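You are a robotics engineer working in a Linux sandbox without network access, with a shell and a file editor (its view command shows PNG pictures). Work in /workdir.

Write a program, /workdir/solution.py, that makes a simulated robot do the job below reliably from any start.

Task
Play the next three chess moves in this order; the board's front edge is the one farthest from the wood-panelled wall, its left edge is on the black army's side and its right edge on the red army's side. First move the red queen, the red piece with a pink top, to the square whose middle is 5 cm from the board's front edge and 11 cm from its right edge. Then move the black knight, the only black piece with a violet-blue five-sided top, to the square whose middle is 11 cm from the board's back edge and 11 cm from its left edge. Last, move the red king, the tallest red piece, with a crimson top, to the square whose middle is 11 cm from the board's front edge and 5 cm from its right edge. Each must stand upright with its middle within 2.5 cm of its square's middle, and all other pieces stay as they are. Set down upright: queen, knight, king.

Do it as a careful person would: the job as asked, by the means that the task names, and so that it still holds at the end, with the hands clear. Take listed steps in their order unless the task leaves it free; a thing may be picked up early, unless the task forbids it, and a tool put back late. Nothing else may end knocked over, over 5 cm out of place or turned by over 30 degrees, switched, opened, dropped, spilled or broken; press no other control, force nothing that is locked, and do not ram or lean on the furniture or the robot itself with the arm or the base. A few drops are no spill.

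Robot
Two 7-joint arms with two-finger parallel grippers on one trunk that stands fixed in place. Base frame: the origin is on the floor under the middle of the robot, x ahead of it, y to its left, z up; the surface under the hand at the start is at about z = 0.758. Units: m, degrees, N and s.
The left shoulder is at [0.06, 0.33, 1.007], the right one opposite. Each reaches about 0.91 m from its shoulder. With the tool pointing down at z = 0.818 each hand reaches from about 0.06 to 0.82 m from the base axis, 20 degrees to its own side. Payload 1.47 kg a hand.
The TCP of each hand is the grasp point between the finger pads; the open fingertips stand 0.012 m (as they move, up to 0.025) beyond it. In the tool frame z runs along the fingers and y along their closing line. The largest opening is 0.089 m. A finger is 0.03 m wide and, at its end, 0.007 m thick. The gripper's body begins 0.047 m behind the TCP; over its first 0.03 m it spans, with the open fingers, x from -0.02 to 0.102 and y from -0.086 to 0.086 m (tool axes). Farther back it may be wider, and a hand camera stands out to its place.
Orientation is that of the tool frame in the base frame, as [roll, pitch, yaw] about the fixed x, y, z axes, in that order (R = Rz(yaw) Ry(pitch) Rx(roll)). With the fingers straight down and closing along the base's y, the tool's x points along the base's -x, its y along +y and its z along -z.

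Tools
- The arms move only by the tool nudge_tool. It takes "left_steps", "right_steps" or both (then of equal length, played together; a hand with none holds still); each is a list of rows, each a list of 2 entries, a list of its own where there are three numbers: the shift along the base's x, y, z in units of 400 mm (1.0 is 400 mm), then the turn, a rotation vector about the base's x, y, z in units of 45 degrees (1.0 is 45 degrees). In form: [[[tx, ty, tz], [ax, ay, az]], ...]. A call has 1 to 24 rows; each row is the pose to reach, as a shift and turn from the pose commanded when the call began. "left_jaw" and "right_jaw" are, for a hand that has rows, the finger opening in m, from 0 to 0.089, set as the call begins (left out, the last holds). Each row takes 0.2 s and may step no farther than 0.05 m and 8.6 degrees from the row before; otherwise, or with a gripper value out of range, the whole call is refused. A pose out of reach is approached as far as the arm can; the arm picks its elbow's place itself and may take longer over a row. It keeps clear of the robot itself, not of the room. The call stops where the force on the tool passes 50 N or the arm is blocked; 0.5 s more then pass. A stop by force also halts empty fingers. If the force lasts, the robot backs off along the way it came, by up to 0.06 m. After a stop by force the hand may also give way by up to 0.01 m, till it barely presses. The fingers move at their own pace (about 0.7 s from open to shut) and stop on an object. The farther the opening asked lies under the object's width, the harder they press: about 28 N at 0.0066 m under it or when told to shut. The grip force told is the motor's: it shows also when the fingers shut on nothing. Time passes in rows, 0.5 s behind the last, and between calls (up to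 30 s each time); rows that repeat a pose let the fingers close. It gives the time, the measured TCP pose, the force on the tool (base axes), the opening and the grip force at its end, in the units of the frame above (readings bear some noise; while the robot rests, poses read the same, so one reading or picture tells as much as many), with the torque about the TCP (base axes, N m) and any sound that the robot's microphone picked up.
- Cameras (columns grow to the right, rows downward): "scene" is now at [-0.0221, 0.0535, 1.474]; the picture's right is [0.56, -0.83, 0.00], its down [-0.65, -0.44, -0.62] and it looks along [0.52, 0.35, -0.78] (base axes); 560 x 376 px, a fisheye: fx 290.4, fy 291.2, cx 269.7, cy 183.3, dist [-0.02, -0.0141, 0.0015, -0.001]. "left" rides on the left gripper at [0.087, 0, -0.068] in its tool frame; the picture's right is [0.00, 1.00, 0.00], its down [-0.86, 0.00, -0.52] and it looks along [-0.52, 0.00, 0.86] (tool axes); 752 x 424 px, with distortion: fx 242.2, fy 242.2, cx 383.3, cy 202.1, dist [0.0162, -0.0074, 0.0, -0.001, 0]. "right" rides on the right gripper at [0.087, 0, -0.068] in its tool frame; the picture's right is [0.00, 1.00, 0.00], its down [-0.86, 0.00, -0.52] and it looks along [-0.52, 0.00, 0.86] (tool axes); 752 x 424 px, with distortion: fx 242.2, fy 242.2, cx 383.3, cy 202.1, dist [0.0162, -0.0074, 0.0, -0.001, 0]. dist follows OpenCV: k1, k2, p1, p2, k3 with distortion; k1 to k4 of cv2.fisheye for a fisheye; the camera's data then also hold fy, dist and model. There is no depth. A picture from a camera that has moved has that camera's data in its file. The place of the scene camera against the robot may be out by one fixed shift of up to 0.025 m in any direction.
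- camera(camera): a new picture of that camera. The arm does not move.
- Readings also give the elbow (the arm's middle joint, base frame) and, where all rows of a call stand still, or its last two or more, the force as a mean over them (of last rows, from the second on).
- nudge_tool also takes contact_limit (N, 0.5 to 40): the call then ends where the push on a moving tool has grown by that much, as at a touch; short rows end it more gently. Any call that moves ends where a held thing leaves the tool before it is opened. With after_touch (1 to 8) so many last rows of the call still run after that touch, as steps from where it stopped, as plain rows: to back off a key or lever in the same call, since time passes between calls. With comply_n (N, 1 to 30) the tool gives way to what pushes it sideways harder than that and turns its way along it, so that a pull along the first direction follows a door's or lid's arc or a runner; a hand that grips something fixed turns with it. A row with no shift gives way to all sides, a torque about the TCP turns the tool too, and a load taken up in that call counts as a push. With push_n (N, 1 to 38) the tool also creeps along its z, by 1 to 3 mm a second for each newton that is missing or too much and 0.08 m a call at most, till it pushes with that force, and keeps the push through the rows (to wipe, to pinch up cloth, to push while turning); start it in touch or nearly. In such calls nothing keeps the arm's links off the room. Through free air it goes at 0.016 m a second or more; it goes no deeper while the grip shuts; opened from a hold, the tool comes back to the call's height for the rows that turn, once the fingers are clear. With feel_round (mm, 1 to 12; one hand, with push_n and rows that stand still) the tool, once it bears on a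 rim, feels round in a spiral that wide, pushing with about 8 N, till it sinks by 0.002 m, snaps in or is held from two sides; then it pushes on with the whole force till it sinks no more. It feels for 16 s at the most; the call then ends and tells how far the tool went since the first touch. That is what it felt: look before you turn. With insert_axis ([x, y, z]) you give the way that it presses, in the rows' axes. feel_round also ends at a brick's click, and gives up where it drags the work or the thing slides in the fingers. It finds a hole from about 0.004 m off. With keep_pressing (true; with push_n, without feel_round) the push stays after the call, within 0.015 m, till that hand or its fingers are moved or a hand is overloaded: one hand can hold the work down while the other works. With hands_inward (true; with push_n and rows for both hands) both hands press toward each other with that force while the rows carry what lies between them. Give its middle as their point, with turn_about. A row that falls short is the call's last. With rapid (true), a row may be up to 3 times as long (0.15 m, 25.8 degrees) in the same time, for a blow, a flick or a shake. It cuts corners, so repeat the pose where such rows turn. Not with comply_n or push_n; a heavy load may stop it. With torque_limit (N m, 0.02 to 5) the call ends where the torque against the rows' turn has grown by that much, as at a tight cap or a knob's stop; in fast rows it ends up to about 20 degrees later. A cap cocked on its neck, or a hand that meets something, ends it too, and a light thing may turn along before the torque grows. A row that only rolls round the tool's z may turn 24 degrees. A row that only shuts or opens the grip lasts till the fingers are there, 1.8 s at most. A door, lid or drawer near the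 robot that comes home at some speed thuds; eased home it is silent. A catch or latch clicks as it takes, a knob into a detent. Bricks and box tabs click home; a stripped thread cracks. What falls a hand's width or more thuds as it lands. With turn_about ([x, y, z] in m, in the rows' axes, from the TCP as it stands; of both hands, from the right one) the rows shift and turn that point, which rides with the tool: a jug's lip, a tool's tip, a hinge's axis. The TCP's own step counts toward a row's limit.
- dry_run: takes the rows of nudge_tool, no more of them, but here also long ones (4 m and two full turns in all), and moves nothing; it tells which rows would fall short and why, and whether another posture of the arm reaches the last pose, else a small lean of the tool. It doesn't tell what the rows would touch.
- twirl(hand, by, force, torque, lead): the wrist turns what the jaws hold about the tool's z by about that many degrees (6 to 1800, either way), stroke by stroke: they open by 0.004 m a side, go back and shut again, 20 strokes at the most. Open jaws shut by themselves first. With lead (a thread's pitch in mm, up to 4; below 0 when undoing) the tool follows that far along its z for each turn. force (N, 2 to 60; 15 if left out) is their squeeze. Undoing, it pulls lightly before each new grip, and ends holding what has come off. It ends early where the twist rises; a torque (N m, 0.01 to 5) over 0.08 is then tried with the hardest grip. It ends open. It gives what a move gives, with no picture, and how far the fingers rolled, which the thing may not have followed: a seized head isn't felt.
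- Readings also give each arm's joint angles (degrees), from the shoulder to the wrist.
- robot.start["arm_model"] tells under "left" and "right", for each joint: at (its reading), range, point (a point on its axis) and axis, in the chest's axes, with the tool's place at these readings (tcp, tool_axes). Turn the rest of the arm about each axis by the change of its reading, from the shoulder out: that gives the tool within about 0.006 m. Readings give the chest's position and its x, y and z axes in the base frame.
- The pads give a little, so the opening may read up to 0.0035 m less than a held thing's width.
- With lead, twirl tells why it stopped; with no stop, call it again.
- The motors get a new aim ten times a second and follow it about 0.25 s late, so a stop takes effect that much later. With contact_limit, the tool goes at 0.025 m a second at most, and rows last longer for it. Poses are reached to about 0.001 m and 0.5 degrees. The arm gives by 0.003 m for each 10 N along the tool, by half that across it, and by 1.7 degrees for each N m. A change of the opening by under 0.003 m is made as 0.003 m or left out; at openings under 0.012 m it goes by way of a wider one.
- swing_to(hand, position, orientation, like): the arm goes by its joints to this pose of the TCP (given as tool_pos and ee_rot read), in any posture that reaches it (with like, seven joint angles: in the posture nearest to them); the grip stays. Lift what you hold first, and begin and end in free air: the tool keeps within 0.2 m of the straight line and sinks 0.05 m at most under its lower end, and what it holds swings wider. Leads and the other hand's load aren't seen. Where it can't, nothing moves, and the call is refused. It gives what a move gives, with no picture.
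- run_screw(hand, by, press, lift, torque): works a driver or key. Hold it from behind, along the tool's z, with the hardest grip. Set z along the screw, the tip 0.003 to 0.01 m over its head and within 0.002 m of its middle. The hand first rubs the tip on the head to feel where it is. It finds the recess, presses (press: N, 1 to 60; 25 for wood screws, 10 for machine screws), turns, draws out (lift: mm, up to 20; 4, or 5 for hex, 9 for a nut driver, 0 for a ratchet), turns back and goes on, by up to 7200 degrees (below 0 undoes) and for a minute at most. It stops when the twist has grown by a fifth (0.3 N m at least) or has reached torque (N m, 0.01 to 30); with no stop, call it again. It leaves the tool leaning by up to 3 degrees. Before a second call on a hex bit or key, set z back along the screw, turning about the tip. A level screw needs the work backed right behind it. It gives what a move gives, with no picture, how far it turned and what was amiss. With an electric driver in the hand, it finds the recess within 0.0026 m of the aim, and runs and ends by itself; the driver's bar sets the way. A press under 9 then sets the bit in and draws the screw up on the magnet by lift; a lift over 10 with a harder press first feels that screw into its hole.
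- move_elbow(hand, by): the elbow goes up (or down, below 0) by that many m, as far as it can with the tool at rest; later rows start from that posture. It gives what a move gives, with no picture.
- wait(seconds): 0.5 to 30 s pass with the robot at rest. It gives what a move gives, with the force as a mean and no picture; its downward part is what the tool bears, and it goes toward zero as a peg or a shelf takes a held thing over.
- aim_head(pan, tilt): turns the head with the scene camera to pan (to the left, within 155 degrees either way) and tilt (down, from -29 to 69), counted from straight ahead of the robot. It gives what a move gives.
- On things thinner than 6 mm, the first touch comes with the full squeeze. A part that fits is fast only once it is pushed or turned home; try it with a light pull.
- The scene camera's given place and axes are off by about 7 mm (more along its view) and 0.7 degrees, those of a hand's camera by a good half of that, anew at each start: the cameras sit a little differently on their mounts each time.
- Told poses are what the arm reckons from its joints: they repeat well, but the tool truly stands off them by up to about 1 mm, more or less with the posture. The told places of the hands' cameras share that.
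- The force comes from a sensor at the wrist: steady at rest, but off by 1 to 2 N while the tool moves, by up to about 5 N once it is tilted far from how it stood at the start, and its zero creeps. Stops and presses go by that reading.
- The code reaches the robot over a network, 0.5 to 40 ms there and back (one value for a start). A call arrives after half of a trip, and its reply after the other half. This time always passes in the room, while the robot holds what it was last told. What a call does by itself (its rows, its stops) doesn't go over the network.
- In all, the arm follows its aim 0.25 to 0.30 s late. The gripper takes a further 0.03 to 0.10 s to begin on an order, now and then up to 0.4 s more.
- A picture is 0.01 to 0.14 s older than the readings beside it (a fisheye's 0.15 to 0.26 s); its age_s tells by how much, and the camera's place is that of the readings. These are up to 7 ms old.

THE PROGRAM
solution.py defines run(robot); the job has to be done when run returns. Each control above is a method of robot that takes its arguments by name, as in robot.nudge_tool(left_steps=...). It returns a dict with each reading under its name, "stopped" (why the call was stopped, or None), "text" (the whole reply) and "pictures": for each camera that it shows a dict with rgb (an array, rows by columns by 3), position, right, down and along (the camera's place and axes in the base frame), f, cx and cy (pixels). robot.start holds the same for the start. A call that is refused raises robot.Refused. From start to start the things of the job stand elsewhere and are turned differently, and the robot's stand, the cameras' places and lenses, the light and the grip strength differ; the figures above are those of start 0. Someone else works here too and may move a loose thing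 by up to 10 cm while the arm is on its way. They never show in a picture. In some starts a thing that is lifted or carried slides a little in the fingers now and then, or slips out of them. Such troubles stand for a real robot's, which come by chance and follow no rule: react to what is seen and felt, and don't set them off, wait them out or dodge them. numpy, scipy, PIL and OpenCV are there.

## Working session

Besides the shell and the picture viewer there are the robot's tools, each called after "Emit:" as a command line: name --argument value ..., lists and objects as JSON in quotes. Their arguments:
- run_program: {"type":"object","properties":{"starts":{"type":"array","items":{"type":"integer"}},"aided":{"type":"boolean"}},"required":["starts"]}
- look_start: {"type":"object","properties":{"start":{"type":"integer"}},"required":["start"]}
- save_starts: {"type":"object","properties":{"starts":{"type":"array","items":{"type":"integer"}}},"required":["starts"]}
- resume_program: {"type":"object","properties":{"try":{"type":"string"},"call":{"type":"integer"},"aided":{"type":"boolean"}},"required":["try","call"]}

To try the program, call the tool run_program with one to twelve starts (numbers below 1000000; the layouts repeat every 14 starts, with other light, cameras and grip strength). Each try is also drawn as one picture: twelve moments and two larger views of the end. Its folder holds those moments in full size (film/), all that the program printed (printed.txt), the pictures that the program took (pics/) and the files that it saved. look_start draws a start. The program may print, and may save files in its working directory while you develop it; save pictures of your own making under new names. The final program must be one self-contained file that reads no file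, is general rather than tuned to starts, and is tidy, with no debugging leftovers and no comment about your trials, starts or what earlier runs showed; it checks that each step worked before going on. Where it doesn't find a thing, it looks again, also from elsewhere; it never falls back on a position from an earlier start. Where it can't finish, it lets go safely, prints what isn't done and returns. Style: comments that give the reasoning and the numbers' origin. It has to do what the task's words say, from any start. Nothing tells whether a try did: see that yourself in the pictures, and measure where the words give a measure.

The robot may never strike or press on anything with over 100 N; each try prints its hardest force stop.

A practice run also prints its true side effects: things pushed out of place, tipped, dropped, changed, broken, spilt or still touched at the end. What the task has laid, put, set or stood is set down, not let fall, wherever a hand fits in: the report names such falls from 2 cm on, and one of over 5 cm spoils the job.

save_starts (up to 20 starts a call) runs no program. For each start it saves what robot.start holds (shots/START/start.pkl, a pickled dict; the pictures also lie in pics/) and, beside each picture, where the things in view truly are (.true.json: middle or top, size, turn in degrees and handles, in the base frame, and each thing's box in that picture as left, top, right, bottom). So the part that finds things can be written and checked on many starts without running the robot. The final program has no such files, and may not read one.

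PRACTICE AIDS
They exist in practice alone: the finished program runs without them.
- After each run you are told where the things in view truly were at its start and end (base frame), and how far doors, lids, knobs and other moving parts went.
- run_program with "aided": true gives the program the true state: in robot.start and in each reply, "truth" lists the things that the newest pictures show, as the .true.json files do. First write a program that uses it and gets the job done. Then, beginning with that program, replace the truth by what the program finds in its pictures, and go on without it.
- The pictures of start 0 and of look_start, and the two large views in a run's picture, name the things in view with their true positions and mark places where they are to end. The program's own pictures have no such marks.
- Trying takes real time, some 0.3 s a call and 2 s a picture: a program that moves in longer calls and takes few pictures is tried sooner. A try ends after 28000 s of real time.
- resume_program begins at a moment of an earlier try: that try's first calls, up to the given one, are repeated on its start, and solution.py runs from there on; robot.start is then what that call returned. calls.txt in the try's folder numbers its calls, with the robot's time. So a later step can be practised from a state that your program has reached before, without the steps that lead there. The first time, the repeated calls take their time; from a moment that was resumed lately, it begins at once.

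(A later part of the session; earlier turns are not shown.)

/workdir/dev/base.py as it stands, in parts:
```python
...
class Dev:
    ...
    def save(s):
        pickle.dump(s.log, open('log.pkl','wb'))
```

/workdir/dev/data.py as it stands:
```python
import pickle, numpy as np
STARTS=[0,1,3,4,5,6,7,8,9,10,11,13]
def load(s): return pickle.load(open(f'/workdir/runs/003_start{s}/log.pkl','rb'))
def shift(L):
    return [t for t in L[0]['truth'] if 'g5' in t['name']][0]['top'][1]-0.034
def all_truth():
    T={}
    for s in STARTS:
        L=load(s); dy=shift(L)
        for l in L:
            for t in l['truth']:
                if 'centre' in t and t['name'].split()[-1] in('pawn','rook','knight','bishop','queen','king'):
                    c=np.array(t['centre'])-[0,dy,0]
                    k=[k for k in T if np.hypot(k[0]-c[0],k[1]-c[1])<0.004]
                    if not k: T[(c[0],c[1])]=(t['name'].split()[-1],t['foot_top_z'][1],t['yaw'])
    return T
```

```bash
cd /workdir; python3 - <<'EOF'
import pickle,json,numpy as np,cv2,os
from PIL import Image
rows=[];lay=set();hp=[]
for s in sorted(map(int,os.listdir('shots'))):
    d=pickle.load(open(f'shots/{s}/start.pkl','rb'))
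    t=json.load(open(f'shots/{s}/pics/000_right.true.json'))['things']
    lay.add(tuple((x['name'],tuple(x.get('centre',x.get('top'))),x['yaw']) for x in t if 'square' in x['name'] or (x['name']=='chess knight' and x['yaw']==-78)))
    hp.append(d['left_tool_pos']+d['right_tool_pos']+d['left_ee_rot'][2:]+[d['left_joint angles'][6],d['right_joint angles'][6]])
    for h in ('left','right'):
        im=d['pictures'][h]['rgb']; g=im.astype(float).mean(2)
        rows.append((s,h,g.mean(),(im.min(2)>245).mean(),np.percentile(g,90),d['pictures'][h]['f'],im.shape))
print(len(lay),lay); hp=np.array(hp); print(hp.min(0),hp.max(0))
print(set((r[5],r[6]) for r in rows))
rows.sort(key=lambda r:r[4])
for r in rows[:6]+rows[-12:]: print(r[0],r[1],np.round(r[2:5],2))
M=Image.new('RGB',(376*4,212*4))
for i,r in enumerate(rows[:6]+rows[-10:]):
    M.paste(Image.open(f'shots/{r[0]}/pics/000_{r[1]}.png').resize((376,212)),((i%4)*376,(i//4)*212))
M.save('/tmp/a.png')
EOF
```

```text
3 {(('chess square g5', (0.63, -0.016, 0.778), -90.0), ('chess knight', (0.656, 0.047, 0.798), -78.0), ('chess square d4', (0.712, 0.016, 0.778), -90.0), ('chess square e7', (0.686, -0.072, 0.778), -90.0)), (('chess square g5', (0.63, 0.034, 0.778), -90.0), ('chess knight', (0.656, 0.097, 0.798), -78.0), ('chess square d4', (0.712, 0.066, 0.778), -90.0), ('chess square e7', (0.686, -0.022, 0.778), -90.0)), (('chess square g5', (0.63, -0.066, 0.778), -90.0), ('chess knight', (0.656, -0.003, 0.798), -78.0), ('chess square d4', (0.712, -0.034, 0.778), -90.0), ('chess square e7', (0.686, -0.122, 0.778), -90.0))}
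[ 4.090e-01  7.700e-02  9.390e-01  3.563e-01 -3.430e-01  9.434e-01
 -1.800e+02 -1.676e+02 -1.628e+02] [ 6.2320e-01  2.5930e-01  1.0482e+00  6.1860e-01 -1.3660e-01  1.0485e+00
  1.8000e+02 -1.3630e+02 -1.3170e+02]
{(242.2, (424, 752, 3))}
157 left [ 63.48   0.   131.67]
103 right [ 95.04   0.   147.67]
131 right [ 94.08   0.   148.  ]
138 left [ 85.62   0.   149.33]
158 right [ 98.68   0.   149.67]
130 left [ 87.9   0.  150. ]
176 right [126.79   0.   210.67]
106 right [122.33   0.   212.  ]
111 right [120.44   0.   212.  ]
12 left [121.1    0.   213.67]
105 left [116.52   0.   214.33]
3 left [122.29   0.   214.67]
119 right [120.64   0.   215.67]
102 left [127.04   0.   216.  ]
154 right [135.78   0.   216.  ]
122 left [130.59   0.   223.67]
160 left [123.99   0.   225.33]
5 left [1.7873e+02 2.3000e-01 2.5467e+02]
```

View /tmp/a.png

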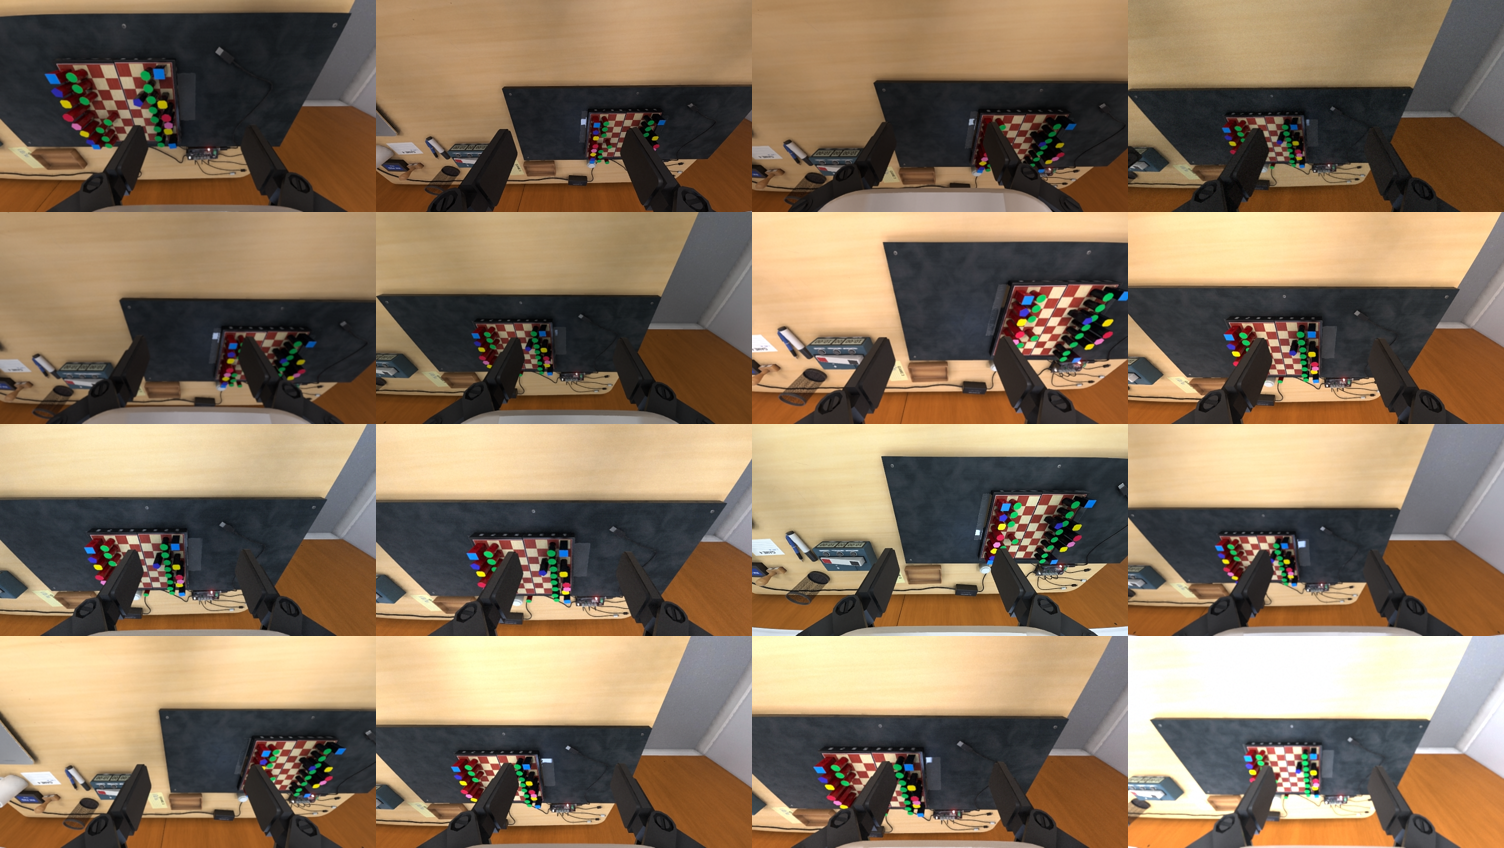

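```bash
cd /workdir; cat > dev/p1.py <<'EOF'
import sys; sys.path.insert(0,'/workdir/dev')
from data import *
import cv2, time
from scipy.spatial.transform import Rotation as Rot
from scipy.optimize import least_squares
KINDS={'pawn':(0.0295,(128,172),(0.5,1.01),0.3),'rook':(0.035,(176,222),(0.6,1.01),0.45),'knight':(0.0405,(228,265),(0.42,1.01),0.3),
'bishop':(0.040,(50,70),(0.62,1.01),0.45),'queen':(0.046,(290,334),(0.12,0.62),0.45),'king':(0.051,(328,351),(0.62,1.01),0.45)}
def blobs(rgb):
    hsv=cv2.cvtColor(cv2.GaussianBlur(rgb.astype(np.float32)/255,(0,0),0.7),cv2.COLOR_RGB2HSV)
    H,S,V=hsv.transpose(2,0,1); out=[]
    for k,(h,hr,sr,v) in KINDS.items():
        m=((H>hr[0])&(H<hr[1])&(S>sr[0])&(S<sr[1])&(V>v)).astype(np.uint8)
        m=cv2.morphologyEx(m,cv2.MORPH_OPEN,np.ones((3,3),np.uint8))
        n,lab,st,ce=cv2.connectedComponentsWithStats(m,connectivity=4)
        for i in range(1,n):
            if st[i,4]<40: continue
            b=lab==i
            b&=V>0.68*np.median(V[b])
            ys,xs=np.nonzero(b)
            cut=xs.min()==0 or ys.min()==0 or xs.max()==751 or ys.max()==423
            out.append((k,np.c_[xs,ys].astype(float),cut))
    return out
def norm(pic,uv):
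    K=np.array([[pic['f'],0,pic['cx']],[0,pic['fy'],pic['cy']],[0,0,1]])
    n=cv2.undistortPoints(np.asarray(uv,float).reshape(-1,1,2),K,np.array(pic['dist']))[:,0]
    return np.c_[n,np.ones(len(n))]
def cam(pic,x):
    R=np.array([pic['right'],pic['down'],pic['along']]).T
    return pic['position']+R@x[:3], R@Rot.from_rotvec(x[3:6]).as_matrix()
def onplane(pic,x,n,z):
    p,R=cam(pic,x); d=n@R.T; t=(z-p[2])/d[:,2]
    return p+d*t[:,None], t, d
def sight(pic,x,b,z):
    n=norm(pic,b[1]); P,t,d=onplane(pic,x,n,z+KINDS[b[0]][0])
    w=t*t/np.abs(d[:,2])/pic['f']**2
    c=(P*w[:,None]).sum(0)/w.sum(); C=np.cov((P-c)[:,:2].T,aweights=w); e=np.sqrt(np.linalg.eigvalsh(C))
    q=(P[:,0]-c[0])+1j*(P[:,1]-c[1])
    return c,w.sum(),e[0]/e[1],q,w
if __name__=='__main__':
  T=all_truth(); A={}
  for use in ([0,1,2,3,4],[0,1,2,3],[1,2,3]):
   E=[]
   for s in STARTS:
    L=load(s); dy=shift(L)
    for off in (1,7):
        pics=[L[off+i]['pic'] for i in use]; B=[blobs(p['rgb']) for p in pics]
        x=np.zeros(7); x[6]=0.778
        for it in range(2):
            groups=[]
            for vi,(p,bs) in enumerate(zip(pics,B)):
                for b in bs:
                    if b[2]: continue
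                    c,a,r,q,w=sight(p,x,b,x[6])
                    if r<0.85 or not 180e-6<a<420e-6: continue
                    pp,R=cam(p,x); n=(c-pp)@R; n=n/n[2]
                    for g in groups:
                        if g[0]==b[0] and np.linalg.norm(g[1]-c)<0.011: g[2].append((vi,n)); break
                    else: groups.append((b[0],c,[(vi,n)]))
                    if it==1 and len(use)==5: A.setdefault(b[0],[]).append((a*1e6,r,s,off,*c[:2]-[0,dy],*[ (w*(q/0.01)**m).sum()/w.sum() for m in range(3,11)]))
            groups=[g for g in groups if len(g[2])>=2]
            gi=np.array([i for i,g in enumerate(groups) for o in g[2]]); vi=np.array([o[0] for g in groups for o in g[2]]); N=np.array([o[1] for g in groups for o in g[2]]); Hh=np.array([KINDS[groups[i][0]][0] for i in gi])
            def pts(x):
                cs=[cam(p,x) for p in pics]; P=np.array([c[0] for c in cs])[vi]; R=np.array([c[1] for c in cs])[vi]
                d=np.einsum('nij,nj->ni',R,N); X=P+d*((x[6]+Hh-P[:,2])/d[:,2])[:,None]
                M=np.array([np.bincount(gi,X[:,k])/np.bincount(gi) for k in range(3)]).T
                return X,M
            def res(x):
                X,M=pts(x); return np.r_[((X-M[gi])[:,:2]/0.0007).ravel(),x[:3]/0.004,x[3:6]/0.008]
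            sol=least_squares(res,x,loss='soft_l1',x_scale=0.001); x=sol.x
        X,M=pts(x); err=[]
        for g,m in zip(groups,M):
            for (tx,ty),(n,z,_) in T.items():
                if n==g[0] and np.hypot(tx-m[0],ty+dy-m[1])<0.008: err.append(m-[tx,ty+dy,z])
        err=np.array(err)*1000; E.append(err.mean(0))
        if len(use)==5: print(s,off,len(groups),len(gi),'x',(x[:3]*1000).round(1),np.degrees(x[3:6]).round(2),round(x[6],4),'rms',(np.median(np.abs(X-M[gi])[:,:2])*1000).round(2),'err',err.mean(0).round(1),err.std(0).round(1))
   print(use,np.mean(E,0).round(2),np.std(E,0).round(2),np.abs(E).max(0).round(2))
  for k,a in A.items():
    a=np.array(a); print(k,np.percentile(a[:,0].real,[1,10,50,90,99]).round(0),np.percentile(a[:,1].real,[1,10,50]).round(2),np.median(np.abs(a[:,6:]),0).round(3))
EOF
python3 dev/p1.py
```

```text
0 1 31 148 x [ 0.1 -3.7 -2.1] [ 0.01  0.29 -0.07] 0.776 rms 0.1 err [ 0.6  0.6 -1.8] [0.6 0.5 0.3]
0 7 31 144 x [ 3.6 -0.6  0.1] [-0.29 -0.05 -0.23] 0.7768 rms 0.07 err [ 0.8  0.1 -0.9] [0.7 0.5 0.3]
1 1 31 147 x [-5.2 -2.3  0.8] [-0.31 -0.25  0.1 ] 0.7784 rms 0.14 err [ 1.  -0.1  0.7] [0.4 0.3 0.3]
1 7 31 143 x [-0.1 -0.1  0.6] [ 0.06  0.14 -0.1 ] 0.7776 rms 0.08 err [ 0.4 -0.6 -0.1] [0.5 0.4 0.3]
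3 1 31 144 x [-1.4 -1.9  1.9] [-0.3  -0.06 -0.13] 0.7767 rms 0.09 err [-0.1 -0.2 -1.1] [0.5 0.4 0.3]
3 7 31 143 x [ 0.4 -0.4  3.7] [ 0.12  0.03 -0.01] 0.7762 rms 0.09 err [-1.  -0.5 -1.6] [0.4 0.3 0.3]
4 1 31 147 x [-0.5  2.8 -9.5] [-0.18  0.04 -0.01] 0.7767 rms 0.11 err [-0.9 -0.1 -1.1] [0.5 0.3 0.3]
4 7 31 143 x [-2.5 -0.   2.1] [0.42 0.11 0.55] 0.7773 rms 0.12 err [-0.6  0.2 -0.4] [0.8 0.6 0.3]
5 1 27 120 x [-1.9 -3.2 -3.4] [ 0.38 -0.25 -0.07] 0.7778 rms 0.19 err [-0.7 -1.   0.1] [0.7 0.7 0.3]
5 7 31 145 x [ 2.9 -2.3  0.3] [-0.17  0.23  0.01] 0.7784 rms 0.1 err [-0.1 -0.2  0.6] [0.5 0.5 0.3]
6 1 31 143 x [-3.4  4.1  2.7] [ 0.03 -0.04  1.13] 0.7755 rms 0.18 err [-1.2  0.4 -2.3] [2.  1.3 0.3]
6 7 31 142 x [2.  0.3 8.1] [ 0.32  0.11 -0.27] 0.7775 rms 0.08 err [-1.3  0.9 -0.3] [0.5 0.5 0.3]
7 1 31 140 x [-3.7  3.6  5.4] [-0.1   0.05  0.05] 0.7773 rms 0.14 err [-0.2 -0.2 -0.4] [1.  0.7 0.3]
7 7 31 142 x [2.6 0.5 0.3] [-0.1   0.24 -0.35] 0.7767 rms 0.07 err [ 0.2 -0.7 -1.1] [0.5 0.4 0.3]
8 1 31 141 x [-4.   0.4  8. ] [ 0.16  0.12 -0.02] 0.7776 rms 0.12 err [ 0.5  0.1 -0.2] [0.5 0.5 0.3]
8 7 31 144 x [-1.6 -2.2  4.7] [-0.   -0.25  0.37] 0.7768 rms 0.1 err [-0.1 -0.2 -0.9] [0.6 0.5 0.3]
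9 1 31 141 x [-0.1 -0.9  8.4] [-0.06  0.11 -0.14] 0.7781 rms 0.12 err [ 0.2 -0.6  0.4] [0.7 0.7 0.3]
9 7 31 144 x [3.6 2.6 0.3] [ 0.32  0.6  -0.46] 0.7777 rms 0.1 err [-0.7 -0.6 -0. ] [0.5 0.4 0.3]
10 1 31 147 x [-3.4 -1.5  1.4] [-0.02  0.07  0.67] 0.7776 rms 0.1 err [ 0.5  0.2 -0.2] [0.9 0.6 0.3]
10 7 31 142 x [ 2.  -0.3  0.9] [-0.18  0.15 -0.5 ] 0.7774 rms 0.12 err [-0.7  0.6 -0.3] [0.7 0.4 0.3]
11 1 31 148 x [ 1.1 -0.4 -4.6] [ 0.07 -0.18 -0.19] 0.7771 rms 0.12 err [ 0.3  0.  -0.7] [0.7 0.7 0.3]
11 7 30 140 x [-0.7  3.1  4.9] [-0.69  0.37 -0.05] 0.777 rms 0.09 err [-0.5 -0.2 -0.8] [0.5 0.4 0.3]
13 1 31 145 x [-1.8 -0.4  3.2] [ 0.25  0.21 -0.1 ] 0.7777 rms 0.14 err [ 0.  -0.3 -0.1] [0.6 0.5 0.3]
13 7 31 146 x [-0.9 -2.3  0.9] [ 0.27 -0.16 -0.42] 0.777 rms 0.13 err [-0.5 -1.  -0.8] [0.9 1.  0.3]
[0, 1, 2, 3, 4] [-0.17 -0.14 -0.56] [0.63 0.49 0.71] [1.29 1.03 2.27]
[0, 1, 2, 3] [-0.16 -0.13 -0.69] [0.68 0.47 0.84] [1.36 0.94 2.91]
[1, 2, 3] [-0.19 -0.14 -0.53] [0.7  0.47 0.83] [1.52 1.02 2.71]
pawn [206. 257. 274. 283. 294.] [0.9  0.94 0.97] [0.009 0.007 0.006 0.005 0.005 0.004 0.004 0.003]
rook [344. 357. 366. 379. 402.] [0.91 0.97 0.98] [0.009 0.192 0.009 0.015 0.017 0.163 0.019 0.028]
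knight [272. 277. 284. 295. 338.] [0.92 0.96 0.98] [0.007 0.006 0.057 0.006 0.006 0.006 0.005 0.018]
bishop [308. 319. 330. 340. 358.] [0.92 0.96 0.98] [0.008 0.072 0.007 0.009 0.008 0.008 0.008 0.008]
queen [285. 293. 302. 313. 321.] [0.94 0.96 0.98] [0.007 0.008 0.006 0.044 0.005 0.006 0.005 0.005]
king [285. 298. 307. 317. 325.] [0.9  0.96 0.98] [0.009 0.007 0.006 0.005 0.005 0.019 0.004 0.005]
```

```bash
cd /workdir; cat > dev/main.py <<'EOF'
"""Play three chess moves with a two-armed robot.

The head camera finds the board roughly.  A hand camera then looks at it from
several sides, which gives the error of that camera's mount, the board's pose
and every piece.  Each move is planned against that model, checked in a picture
before the fingers close and before they open, and judged by a fresh survey.

Lengths are in metres and angles in degrees, all in the robot's base frame.
"""
from collections import namedtuple
from dataclasses import dataclass, field

import cv2
import numpy as np
from scipy.optimize import least_squares, minimize
from scipy.sparse import coo_matrix
from scipy.sparse.csgraph import dijkstra
from scipy.spatial import cKDTree
from scipy.spatial.transform import Rotation

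# ------------------------------------------------------------------ the job

Move = namedtuple("Move", "army kind edges")
MOVES = (
    Move("red", "queen", {"front": 0.05, "right": 0.11}),
    Move("black", "knight", {"back": 0.11, "left": 0.11}),
    Move("red", "king", {"front": 0.11, "right": 0.05}),
)
ALLOWED_MISS = 0.025    # from the task
CLOSE_ENOUGH = 0.008    # a third of that: the piece then stands on its own square
ATTEMPTS = 8            # per move

# ------------------------------------------------------- the set, as measured

# The pieces are prisms with coloured tops.  radius: to a corner; sides: 0 if
# round; area: of the top as the cameras show it (blur adds about 5 %).  The
# hue and saturation bands reach about halfway to the next colour in the scene.
Kind = namedtuple("Kind", "height radius sides area hue saturation")
KINDS = {
    "pawn": Kind(0.0295, 0.0090, 0, 274e-6, (128, 172), (0.50, 1.0)),
    "rook": Kind(0.0350, 0.0134, 4, 366e-6, (176, 222), (0.60, 1.0)),
    "knight": Kind(0.0405, 0.0110, 5, 284e-6, (228, 265), (0.42, 1.0)),
    "bishop": Kind(0.0400, 0.0110, 4, 330e-6, (50, 70), (0.62, 1.0)),
    "queen": Kind(0.0460, 0.0105, 6, 302e-6, (290, 334), (0.10, 0.62)),
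    "king": Kind(0.0510, 0.0103, 8, 307e-6, (328, 351), (0.62, 1.0)),
}
TALLEST = max(kind.height for kind in KINDS.values())
SQUARE = 0.028
HINGE_GAP = 0.004                       # between the folding board's halves
BOARD_HALF = np.array([0.1235, 0.125])  # middle to back edge, middle to left edge
BOARD_THICKNESS = 0.020
TABLE_GUESS = 0.758                     # from the task; only aims the first views

# ---------------------------------------------------------------- the robot

UP = np.array([0.0, 0.0, 1.0])
FULL_OPENING = 0.089
FINGERTIP = 0.025       # beyond the TCP, at the small openings used here
FINGER_HALF_WIDTH = 0.015
# (distance from the tip, thickness there): 7 mm at the end by the data sheet,
# 12.5 mm from 18 mm up and 17 mm at the knuckle by the hand camera, with 1 mm added.
FINGER_PROFILE = ((0.0, 0.008), (0.006, 0.009), (0.012, 0.011), (0.018, 0.0135),
                  (0.025, 0.014), (0.032, 0.015), (0.040, 0.018), (0.055, 0.035))
BODY_BEHIND, BODY_X, BODY_Y = 0.047, (-0.02, 0.102), 0.086      # from the data sheet
CAMERA_IN_TOOL = np.array([0.087, 0.0, -0.068])
# The fingers hide the lower part of a hand's picture, so views are aimed with
# this ray, 12 degrees above the picture's middle (tool axes).
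AIMING_RAY = np.array([-np.sin(np.radians(19)), 0.0, np.cos(np.radians(19))])
ROW_TIME, ROW_SHIFT, ROW_TURN, MAX_ROWS = 0.2, 0.045, 8.0, 21   # inside a call's limits

JAW_PLAY = 0.004        # per side on the way down: three times the calibration error
MIN_CLEARANCE = 0.0015  # the calibration error
GOOD_CLEARANCE = 0.005
HOVER = 0.02            # fingertips over the tallest piece
SLOW, CARRY, FAST = 0.025, 0.05, 0.22   # m/s


class Retry(Exception):
    """A step did not go as planned: look again and plan anew."""


class GiveUp(Exception):
    """The job cannot be finished."""


def unit(angle):
    """The level unit vector with this heading."""
    return np.array([np.cos(np.radians(angle)), np.sin(np.radians(angle)), 0.0])


def heading_of(vector):
    return np.degrees(np.arctan2(vector[1], vector[0]))


def wrap(angle, period=360.0):
    return (angle + period / 2) % period - period / 2


def level_distance(a, b):
    return np.linalg.norm((np.asarray(a) - b)[..., :2], axis=-1)


# ------------------------------------------------------------------- vision

Blob = namedtuple("Blob", "kind pixels")
Outline = namedtuple("Outline", "centre size roundness corner")


class View:
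    """One picture with its camera's model."""

    def __init__(self, picture, mount_error=np.zeros(6)):
        self.picture = picture
        self.rgb = np.asarray(picture["rgb"])
        self.matrix = np.array([[picture["f"], 0, picture["cx"]],
                                [0, picture.get("fy", picture["f"]), picture["cy"]], [0, 0, 1.0]])
        self.distortion = np.array(picture.get("dist", np.zeros(4)), float)
        smooth = cv2.GaussianBlur(self.rgb.astype(np.float32) / 255, (0, 0), 0.7)
        self.hsv = cv2.cvtColor(smooth, cv2.COLOR_RGB2HSV)
        self.blobs = self._find_blobs()
        self.correct(mount_error)

    def correct(self, mount_error):
        """Apply a shift and a rotation vector (radians), both in the camera's axes."""
        told = np.array([self.picture[axis] for axis in ("right", "down", "along")]).T
        self.position = self.picture["position"] + told @ mount_error[:3]
        self.axes = told @ Rotation.from_rotvec(mount_error[3:]).as_matrix()

    def _find_blobs(self):
        """Patches in a top's colour that lie wholly inside the picture."""
        hue, saturation, value = self.hsv.transpose(2, 0, 1)
        last = np.array(hue.shape[::-1]) - 1
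        blobs = []
        for name, kind in KINDS.items():
            mask = ((hue > kind.hue[0]) & (hue < kind.hue[1]) & (value > 0.25)
                    & (saturation > kind.saturation[0]) & (saturation <= kind.saturation[1]))
            mask = cv2.morphologyEx(mask.astype(np.uint8), cv2.MORPH_OPEN, np.ones((3, 3), np.uint8))
            count, labels, boxes, _ = cv2.connectedComponentsWithStats(mask, connectivity=4)
            for label in range(1, count):
                left, top, width, height, _ = boxes[label]
                rows, columns = np.nonzero(labels[top:top + height, left:left + width] == label)
                pixels = np.c_[columns + left, rows + top]
                # The hue carries on into the dark, blurred rim: keep the bright part.
                brightness = value[pixels[:, 1], pixels[:, 0]]
                pixels = pixels[brightness > 0.68 * np.percentile(brightness, 65)]
                if len(pixels) >= 9 and pixels.min() > 0 and (pixels.max(0) < last).all():
                    blobs.append(Blob(name, pixels))
        return blobs

    def rays(self, pixels):
        """Directions through these pixels, scaled to a depth of 1."""
        fisheye = self.picture.get("model") == "fisheye"
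        undistort = cv2.fisheye.undistortPoints if fisheye else cv2.undistortPoints
        flat = undistort(np.asarray(pixels, float).reshape(-1, 1, 2), self.matrix, self.distortion)
        return np.c_[flat[:, 0], np.ones(len(flat))] @ self.axes.T

    def project(self, points):
        """Pixels of these points in a hand's picture; (-1, -1) if far out of view."""
        local = (np.reshape(points, (-1, 3)) - self.position) @ self.axes
        ahead = local[:, 2] > 0.5 * np.linalg.norm(local[:, :2], axis=1)
        x, y = (local[:, :2] / np.where(ahead, local[:, 2], 1.0)[:, None]).T
        k1, k2, p1, p2 = self.distortion[:4]
        r2 = x * x + y * y
        radial = 1 + k1 * r2 + k2 * r2 * r2
        bent = np.c_[x * radial + 2 * p1 * x * y + p2 * (r2 + 2 * x * x),
                     y * radial + 2 * p2 * x * y + p1 * (r2 + 2 * y * y), np.ones(len(x))]
        return np.where(ahead[:, None], bent @ self.matrix[:2].T, -1.0)

    def sample(self, image, points):
        """Values of an image of this view at these points; 0 outside it."""
        pixels = self.project(points).astype(np.float32).reshape(-1, np.shape(points)[-2], 2)
        values = cv2.remap(image, pixels, None, cv2.INTER_LINEAR)
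        return values.reshape(np.shape(points)[:-1] + image.shape[2:])

    def outline(self, blob, point, normal=UP):
        """The blob as a shape on a plane: its centre, its area over that of its
        kind's top, the ratio of its axes and the heading of one of its corners."""
        kind = KINDS[blob.kind]
        rays = self.rays(blob.pixels)
        facing = rays @ normal
        depth = (point - self.position) @ normal / facing
        points = self.position + rays * depth[:, None]
        areas = depth ** 2 / np.abs(facing) / self.matrix[0, 0] / self.matrix[1, 1]
        centre = np.average(points, axis=0, weights=areas)
        spread = np.linalg.eigvalsh(np.cov((points - centre).T, aweights=areas))
        # A regular polygon's n-th complex moment points to n times a corner's heading.
        moment = np.sum(areas * ((points - centre) @ [1, 1j, 0]) ** kind.sides)
        return Outline(centre, areas.sum() / kind.area if depth.min() > 0 else 0.0,
                       np.sqrt(max(spread[1], 0) / spread[2]),
                       np.degrees(np.angle(moment)) / max(kind.sides, 1))

    def standing_top(self, blob, level):
        """The blob's outline if it fits the whole top of a piece standing at this level."""
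        outline = self.outline(blob, UP * (level + KINDS[blob.kind].height))
        return outline if 0.7 < outline.size < 1.3 and outline.roundness > 0.84 else None

    def glare(self):
        """The share of the picture that is burnt out to white."""
        return np.mean(self.rgb.min(axis=2) > 245)


def find_pawn_cluster(view):
    """The middle of the densest group of green tops, or None."""
    pixels = [blob.pixels.mean(0) for blob in view.blobs if blob.kind == "pawn"]
    if len(pixels) < 5:
        return None
    rays = view.rays(pixels)
    rays = rays[rays[:, 2] < -0.1]
    height = TABLE_GUESS + BOARD_THICKNESS + KINDS["pawn"].height
    points = view.position + rays * ((height - view.position[2]) / rays[:, 2:])
    together = level_distance(points[:, None], points) < 0.22    # pawns share the board's middle
    if not together.any() or together.sum(1).max() < 5:
        return None
    group = points[together[together.sum(1).argmax()]]
    return (np.percentile(group, 10, axis=0) + np.percentile(group, 90, axis=0)) / 2


def match_tops(views, level, tolerance):
    """Lists of (view's index, kind, top's centre), one per piece that several views agree on."""
    groups = []
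    for index, view in enumerate(views):
        for blob in view.blobs:
            outline = view.standing_top(blob, level)
            if outline is None:
                continue
            entry = (index, blob.kind, outline.centre)
            for group in groups:
                if group[0][1] == blob.kind and level_distance(group[0][2], outline.centre) < tolerance:
                    group.append(entry)
                    break
            else:
                groups.append([entry])
    return [group for group in groups if len(group) > 1]


def calibrate(views):
    """The camera mount's error and the board's height with which all views put
    each top in the same place, or None.  The mount is told to be off by about
    4 mm and 0.4 degrees, as much as the play between the fingers and a piece."""
    levels = TABLE_GUESS + BOARD_THICKNESS + np.arange(-0.08, 0.081, 0.008)
    level = max(levels, key=lambda z: sum(len(group) ** 2 for group in match_tops(views, z, 0.008)))
    unknowns = np.r_[np.zeros(6), level]
    for tolerance in (0.012, 0.006):
        groups = match_tops(views, unknowns[6], tolerance)
        if len(groups) < 10:
            return None
        owner = np.array([number for number, group in enumerate(groups) for _ in group])
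        entries = [entry for group in groups for entry in group]
        seen_in = np.array([index for index, _, _ in entries])
        heights = np.array([KINDS[kind].height for _, kind, _ in entries])
        bearings = np.array([(centre - views[index].position) @ views[index].axes
                             for index, _, centre in entries])

        def disagreement(guess):
            for view in views:
                view.correct(guess[:6])
            eyes = np.array([view.position for view in views])[seen_in]
            rays = np.einsum("nij,nj->ni", np.array([view.axes for view in views])[seen_in], bearings)
            tops = (eyes + rays * ((guess[6] + heights - eyes[:, 2]) / rays[:, 2])[:, None])[:, :2]
            means = np.array([np.bincount(owner, axis) for axis in tops.T]) / np.bincount(owner)
            # Weights: 0.7 mm for a sighting; the told error for the mount.
            return np.r_[(tops - means.T[owner]).ravel() / 0.0007, guess[:3] / 0.005, guess[3:6] / 0.008]

        unknowns = least_squares(disagreement, unknowns, loss="soft_l1", x_scale=0.001).x
        if np.median(np.abs(disagreement(unknowns))) > 2:
            return None
    return unknowns[:6], unknowns[6]


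@dataclass
class Board:
    middle: np.ndarray      # of its top face
    heading: float          # from the front edge to the back edge

    @property
    def level(self):
        return self.middle[2]

    def to_world(self, local):
        """local: (toward the back, toward the left) from the middle."""
        return self.middle + np.asarray(local) @ np.array([unit(self.heading), unit(self.heading + 90)])

    def inset(self, points):
        """How far these points lie inside the board's rim (below 0: outside)."""
        local = (points - self.middle) @ np.array([unit(self.heading), unit(self.heading + 90)]).T
        return (BOARD_HALF - np.abs(local)).min(axis=-1)

    def surface(self, points):
        """The height of the board or the table under these points."""
        return self.level - BOARD_THICKNESS * (self.inset(points) < -0.003)

    def square(self, edges):
        """The middle of the square that lies nearest to these distances from the edges."""
        wanted = np.zeros(2)
        for edge, distance in edges.items():
            axis, sign = {"back": (0, 1), "front": (0, -1), "left": (1, 1), "right": (1, -1)}[edge]
            wanted[axis] = sign * (BOARD_HALF[axis] - distance)
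        files = (np.arange(8) - 3.5) * SQUARE
        ranks = files + np.sign(files) * HINGE_GAP / 2
        return self.to_world([line[np.abs(line - at).argmin()] for line, at in zip((files, ranks), wanted)])


def chequer_signal(view):
    """Per pixel: +1 on a cream square, -1 on a red one, 0 on anything else."""
    hue, saturation, value = view.hsv.transpose(2, 0, 1)
    cream = (saturation < 0.38) & (value > 0.42) & ((hue < 75) | (saturation < 0.08))
    red = (np.abs(wrap(hue - 5)) < 13) & (saturation > 0.38) & (saturation < 0.78) & (value > 0.22)
    return cream.astype(np.float32) - red


def fit_board(views, near, heading):
    """The board whose 8 x 8 squares best match the views, or None.  The front
    left square is cream, which rules out a fit that is off by one rank."""
    cell = 0.002
    offsets = np.arange(-110, 111) * cell
    grid = np.stack(np.meshgrid(offsets, offsets, indexing="ij"), axis=-1)
    ground = near + np.dstack([grid, np.zeros(grid.shape[:2])])
    signal = np.mean([view.sample(chequer_signal(view), ground) for view in views], axis=0)

    def pattern(points, angle):
        back, left = points @ unit(angle)[:2], points @ unit(angle + 90)[:2]
        left = np.sign(left) * np.maximum(np.abs(left) - HINGE_GAP / 2, 0)
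        waves = -np.sin(np.pi * back / SQUARE) * np.sin(np.pi * left / SQUARE)
        return np.where(np.maximum(np.abs(back), np.abs(left)) < 4 * SQUARE, waves, 0).astype(np.float32)

    reach = 70      # cells: the squares, turned any way, nearly fit
    window = grid[110 - reach:111 + reach, 110 - reach:111 + reach]
    best = (-np.inf,)
    for angle in heading + np.arange(-24, 25, 3):
        _, score, _, (column, row) = cv2.minMaxLoc(cv2.matchTemplate(signal, pattern(window, angle), cv2.TM_CCORR))
        best = max(best, (score, offsets[row + reach], offsets[column + reach], angle))
    scale = np.array([0.001, 0.001, 0.5])       # a like effect per unit of each unknown
    fit = minimize(lambda x: -np.sum(signal * pattern(grid - x[:2] * scale[:2], x[2] * scale[2]), dtype=float),
                   best[1:] / scale, method="Nelder-Mead",
                   options={"initial_simplex": best[1:] / scale + 2 * np.eye(4, 3), "xatol": 0.1, "fatol": 0.1})
    # A bare board would score (2 / pi)^2 per cell; the pieces hide up to half of it.
    if -fit.fun < 0.3 * (2 / np.pi * 8 * SQUARE / cell) ** 2:
        return None
    x, y, angle = fit.x * scale
    return Board(near + [x, y, 0], angle)


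@dataclass
class Piece:
    kind: str
    foot: np.ndarray        # the middle of its underside
    corner: float           # the heading of one of its top's corners
    seen_in: list = field(default_factory=list)
    army: str = ""

    @property
    def shape(self):
        return KINDS[self.kind]

    @property
    def top(self):
        return self.foot + UP * self.shape.height

    def columns(self):
        """Upright cylinders (x, y, radius, top's height) that enclose the piece."""
        return np.array([[*self.foot[:2], self.shape.radius, self.top[2]]])


def columns_of(pieces):
    return np.vstack([piece.columns() for piece in pieces] + [np.zeros((0, 4))])


def standing_pieces(view, level, board=None):
    """The pieces whose whole, level top this view shows, on the board or beside it."""
    pieces = []
    for blob in view.blobs:
        options = []
        for support in (level, level - BOARD_THICKNESS) if board else (level,):
            outline = view.standing_top(blob, support)
            if outline and (board is None or (board.surface(outline.centre) == level) == (support == level)):
                options.append(outline)
        if options:
            best = min(options, key=lambda outline: abs(outline.size - 1))
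            pieces.append(Piece(blob.kind, best.centre - UP * KINDS[blob.kind].height, best.corner))
    return pieces


def merge_sightings(views, level, board=None):
    """The pieces of all views, each once, with its army."""
    groups = []
    for index, view in enumerate(views):
        for piece in standing_pieces(view, level, board):
            piece.seen_in = [index]
            for group in groups:
                if group[0].kind == piece.kind and level_distance(group[0].foot, piece.foot) < 0.006:
                    group.append(piece)
                    break
            else:
                groups.append([piece])
    pieces = []
    for group in groups:
        sides = max(group[0].shape.sides, 1)
        corner = np.angle(sum(np.exp(1j * sides * np.radians(p.corner)) for p in group)) / sides
        pieces.append(Piece(group[0].kind, np.median([p.foot for p in group], axis=0),
                            np.degrees(corner), [p.seen_in[0] for p in group]))
    for piece in pieces:
        piece.army = army_of(piece, [views[index] for index in piece.seen_in],
                             columns_of([other for other in pieces if other is not piece]))
    return pieces


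def hidden(points, eye, columns):
    """For each point: does one of the columns stand between it and the eye?"""
    sight = eye - points
    steps = np.linspace(0.002, 0.06, 15)[:, None, None]     # rises to above any piece
    along = points + steps * sight / sight[:, 2:]
    inside = level_distance(along[:, :, None], columns) < columns[:, 2] + 0.001 if len(columns) else False
    return np.any(inside & (along[:, :, None, 2] < columns[:, 3] + 0.001), axis=(0, 2))


def army_of(piece, views, others):
    """'red' or 'black' by the colour of the piece's side; '' if no view shows the side."""
    redness = []
    for view in views:
        toward = heading_of(view.position - piece.foot)
        side = np.array([piece.foot + 0.008 * unit(toward + turn) + UP * piece.shape.height * share
                         for turn in (-25, 0, 25) for share in (0.2, 0.35, 0.5, 0.65)])
        rim = view.project(piece.top + piece.shape.radius * unit(toward))
        beyond_top = np.linalg.norm(view.project(side) - view.project(piece.top), axis=1)
        clear = beyond_top > np.linalg.norm(rim - view.project(piece.top)) + 2      # 2 pixels of blur
        colours = view.sample(view.rgb, side)[clear & ~hidden(side, view.position, others)].astype(float)
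        redness += [(r - g) / (r + 20) for r, g, _ in colours if r > 0]
    if len(redness) < 3:
        return ""
    return "red" if np.median(redness) > 0.35 else "black"


@dataclass
class Scene:
    board: Board
    pieces: list
    views: list

    def find(self, move):
        """The move's piece if two views agree that it stands; the latest sighting counts."""
        found = [piece for piece in self.pieces
                 if (piece.army, piece.kind) == (move.army, move.kind) and len(piece.seen_in) > 1]
        return max(found, key=lambda piece: max(piece.seen_in), default=None)

    def obstacles(self, but):
        return columns_of([piece for piece in self.pieces if piece is not but])


def read_scene(views, level):
    """The board and its pieces from calibrated views, or None."""
    pieces = merge_sightings(views, level)
    red, black = ([piece.foot for piece in pieces if piece.army == army] for army in ("red", "black"))
    if min(len(red), len(black)) < 3:
        return None
    # The black army is on the left, so for a player at the front edge the
    # back lies a right angle clockwise of the way from red to black.
    red, black = np.median(red, axis=0), np.median(black, axis=0)
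    board = fit_board(views, (red + black) / 2, heading_of(black - red) - 90)
    return board and Scene(board, merge_sightings(views, level, board), views)
EOF
cat > dev/t1.py <<'EOF'
import sys; sys.path.insert(0,'/workdir/dev')
from data import *
import main as m, time
T=all_truth(); RED=[];BL=[]
for s in STARTS:
    L=load(s); dy=shift(L)
    c=m.find_pawn_cluster(m.View(L[0]['pic'])); print(s,'scene',None if c is None else (c-[0.7,0.05+dy,0]).round(3))
    for off in (1,7):
        t=time.time()
        V=[m.View(L[off+i]['pic']) for i in range(5)]
        err,level=m.calibrate(V); t1=time.time()
        for sub in ([0,1,2,3,4],[1,2,3]):
            sc=m.read_scene([V[i] for i in sub],level)
            b=sc.board
            g=[((b.square(mv.edges)-[x,y+dy,0.778])*1000).round(0)[:2] for mv,(x,y) in zip(m.MOVES,[(0.63,0.034),(0.712,0.066),(0.686,-0.022)])]
            wrong=[(p.kind,p.army,p.foot.round(3),p.seen_in) for p in sc.pieces if p.army!=('red' if p.foot[1]<b.middle[1] else 'black')]
            f=[sc.find(mv) for mv in m.MOVES]
            print('  ',off,len(sub),len(sc.pieces),round(b.heading,1),*g,[p and round(p.corner) for p in f],wrong,round(t1-t,1),round(time.time()-t1,1))
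EOF
python3 dev/t1.py
```

```text
0 scene [-0.012 -0.007  0.808]Traceback (most recent call last):
  File "/workdir/dev/t1.py", line 13, in <module>
    sc=m.read_scene([V[i] for i in sub],level)
  File "/workdir/dev/main.py", line 451, in read_scene
    pieces = merge_sightings(views, level)
  File "/workdir/dev/main.py", line 402, in merge_sightings
    piece.army = army_of(piece, [views[index] for index in piece.seen_in],
                 ~~~~~~~^^^^^^^^^^^^^^^^^^^^^^^^^^^^^^^^^^^^^^^^^^^^^^^^^^
                         columns_of([other for other in pieces if other is not piece]))
                         ^^^^^^^^^^^^^^^^^^^^^^^^^^^^^^^^^^^^^^^^^^^^^^^^^^^^^^^^^^^^^^
  File "/workdir/dev/main.py", line 426, in army_of
    colours = view.sample(view.rgb, side)[clear & ~hidden(side, view.position, others)].astype(float)
                                                   ~~~~~~^^^^^^^^^^^^^^^^^^^^^^^^^^^^^
  File "/workdir/dev/main.py", line 412, in hidden
    inside = level_distance(along[:, :, None], columns) < columns[:, 2] + 0.001 if len(columns) else False
             ~~~~~~~~~~~~~~^^^^^^^^^^^^^^^^^^^^^^^^^^^^
  File "/workdir/dev/main.py", line 100, in level_distance
    return np.linalg.norm((np.asarray(a) - b)[..., :2], axis=-1)
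                           ~~~~~~~~~~~~~~^~~
ValueError: operands could not be broadcast together with shapes (15,12,1,3) (31,4) 
```

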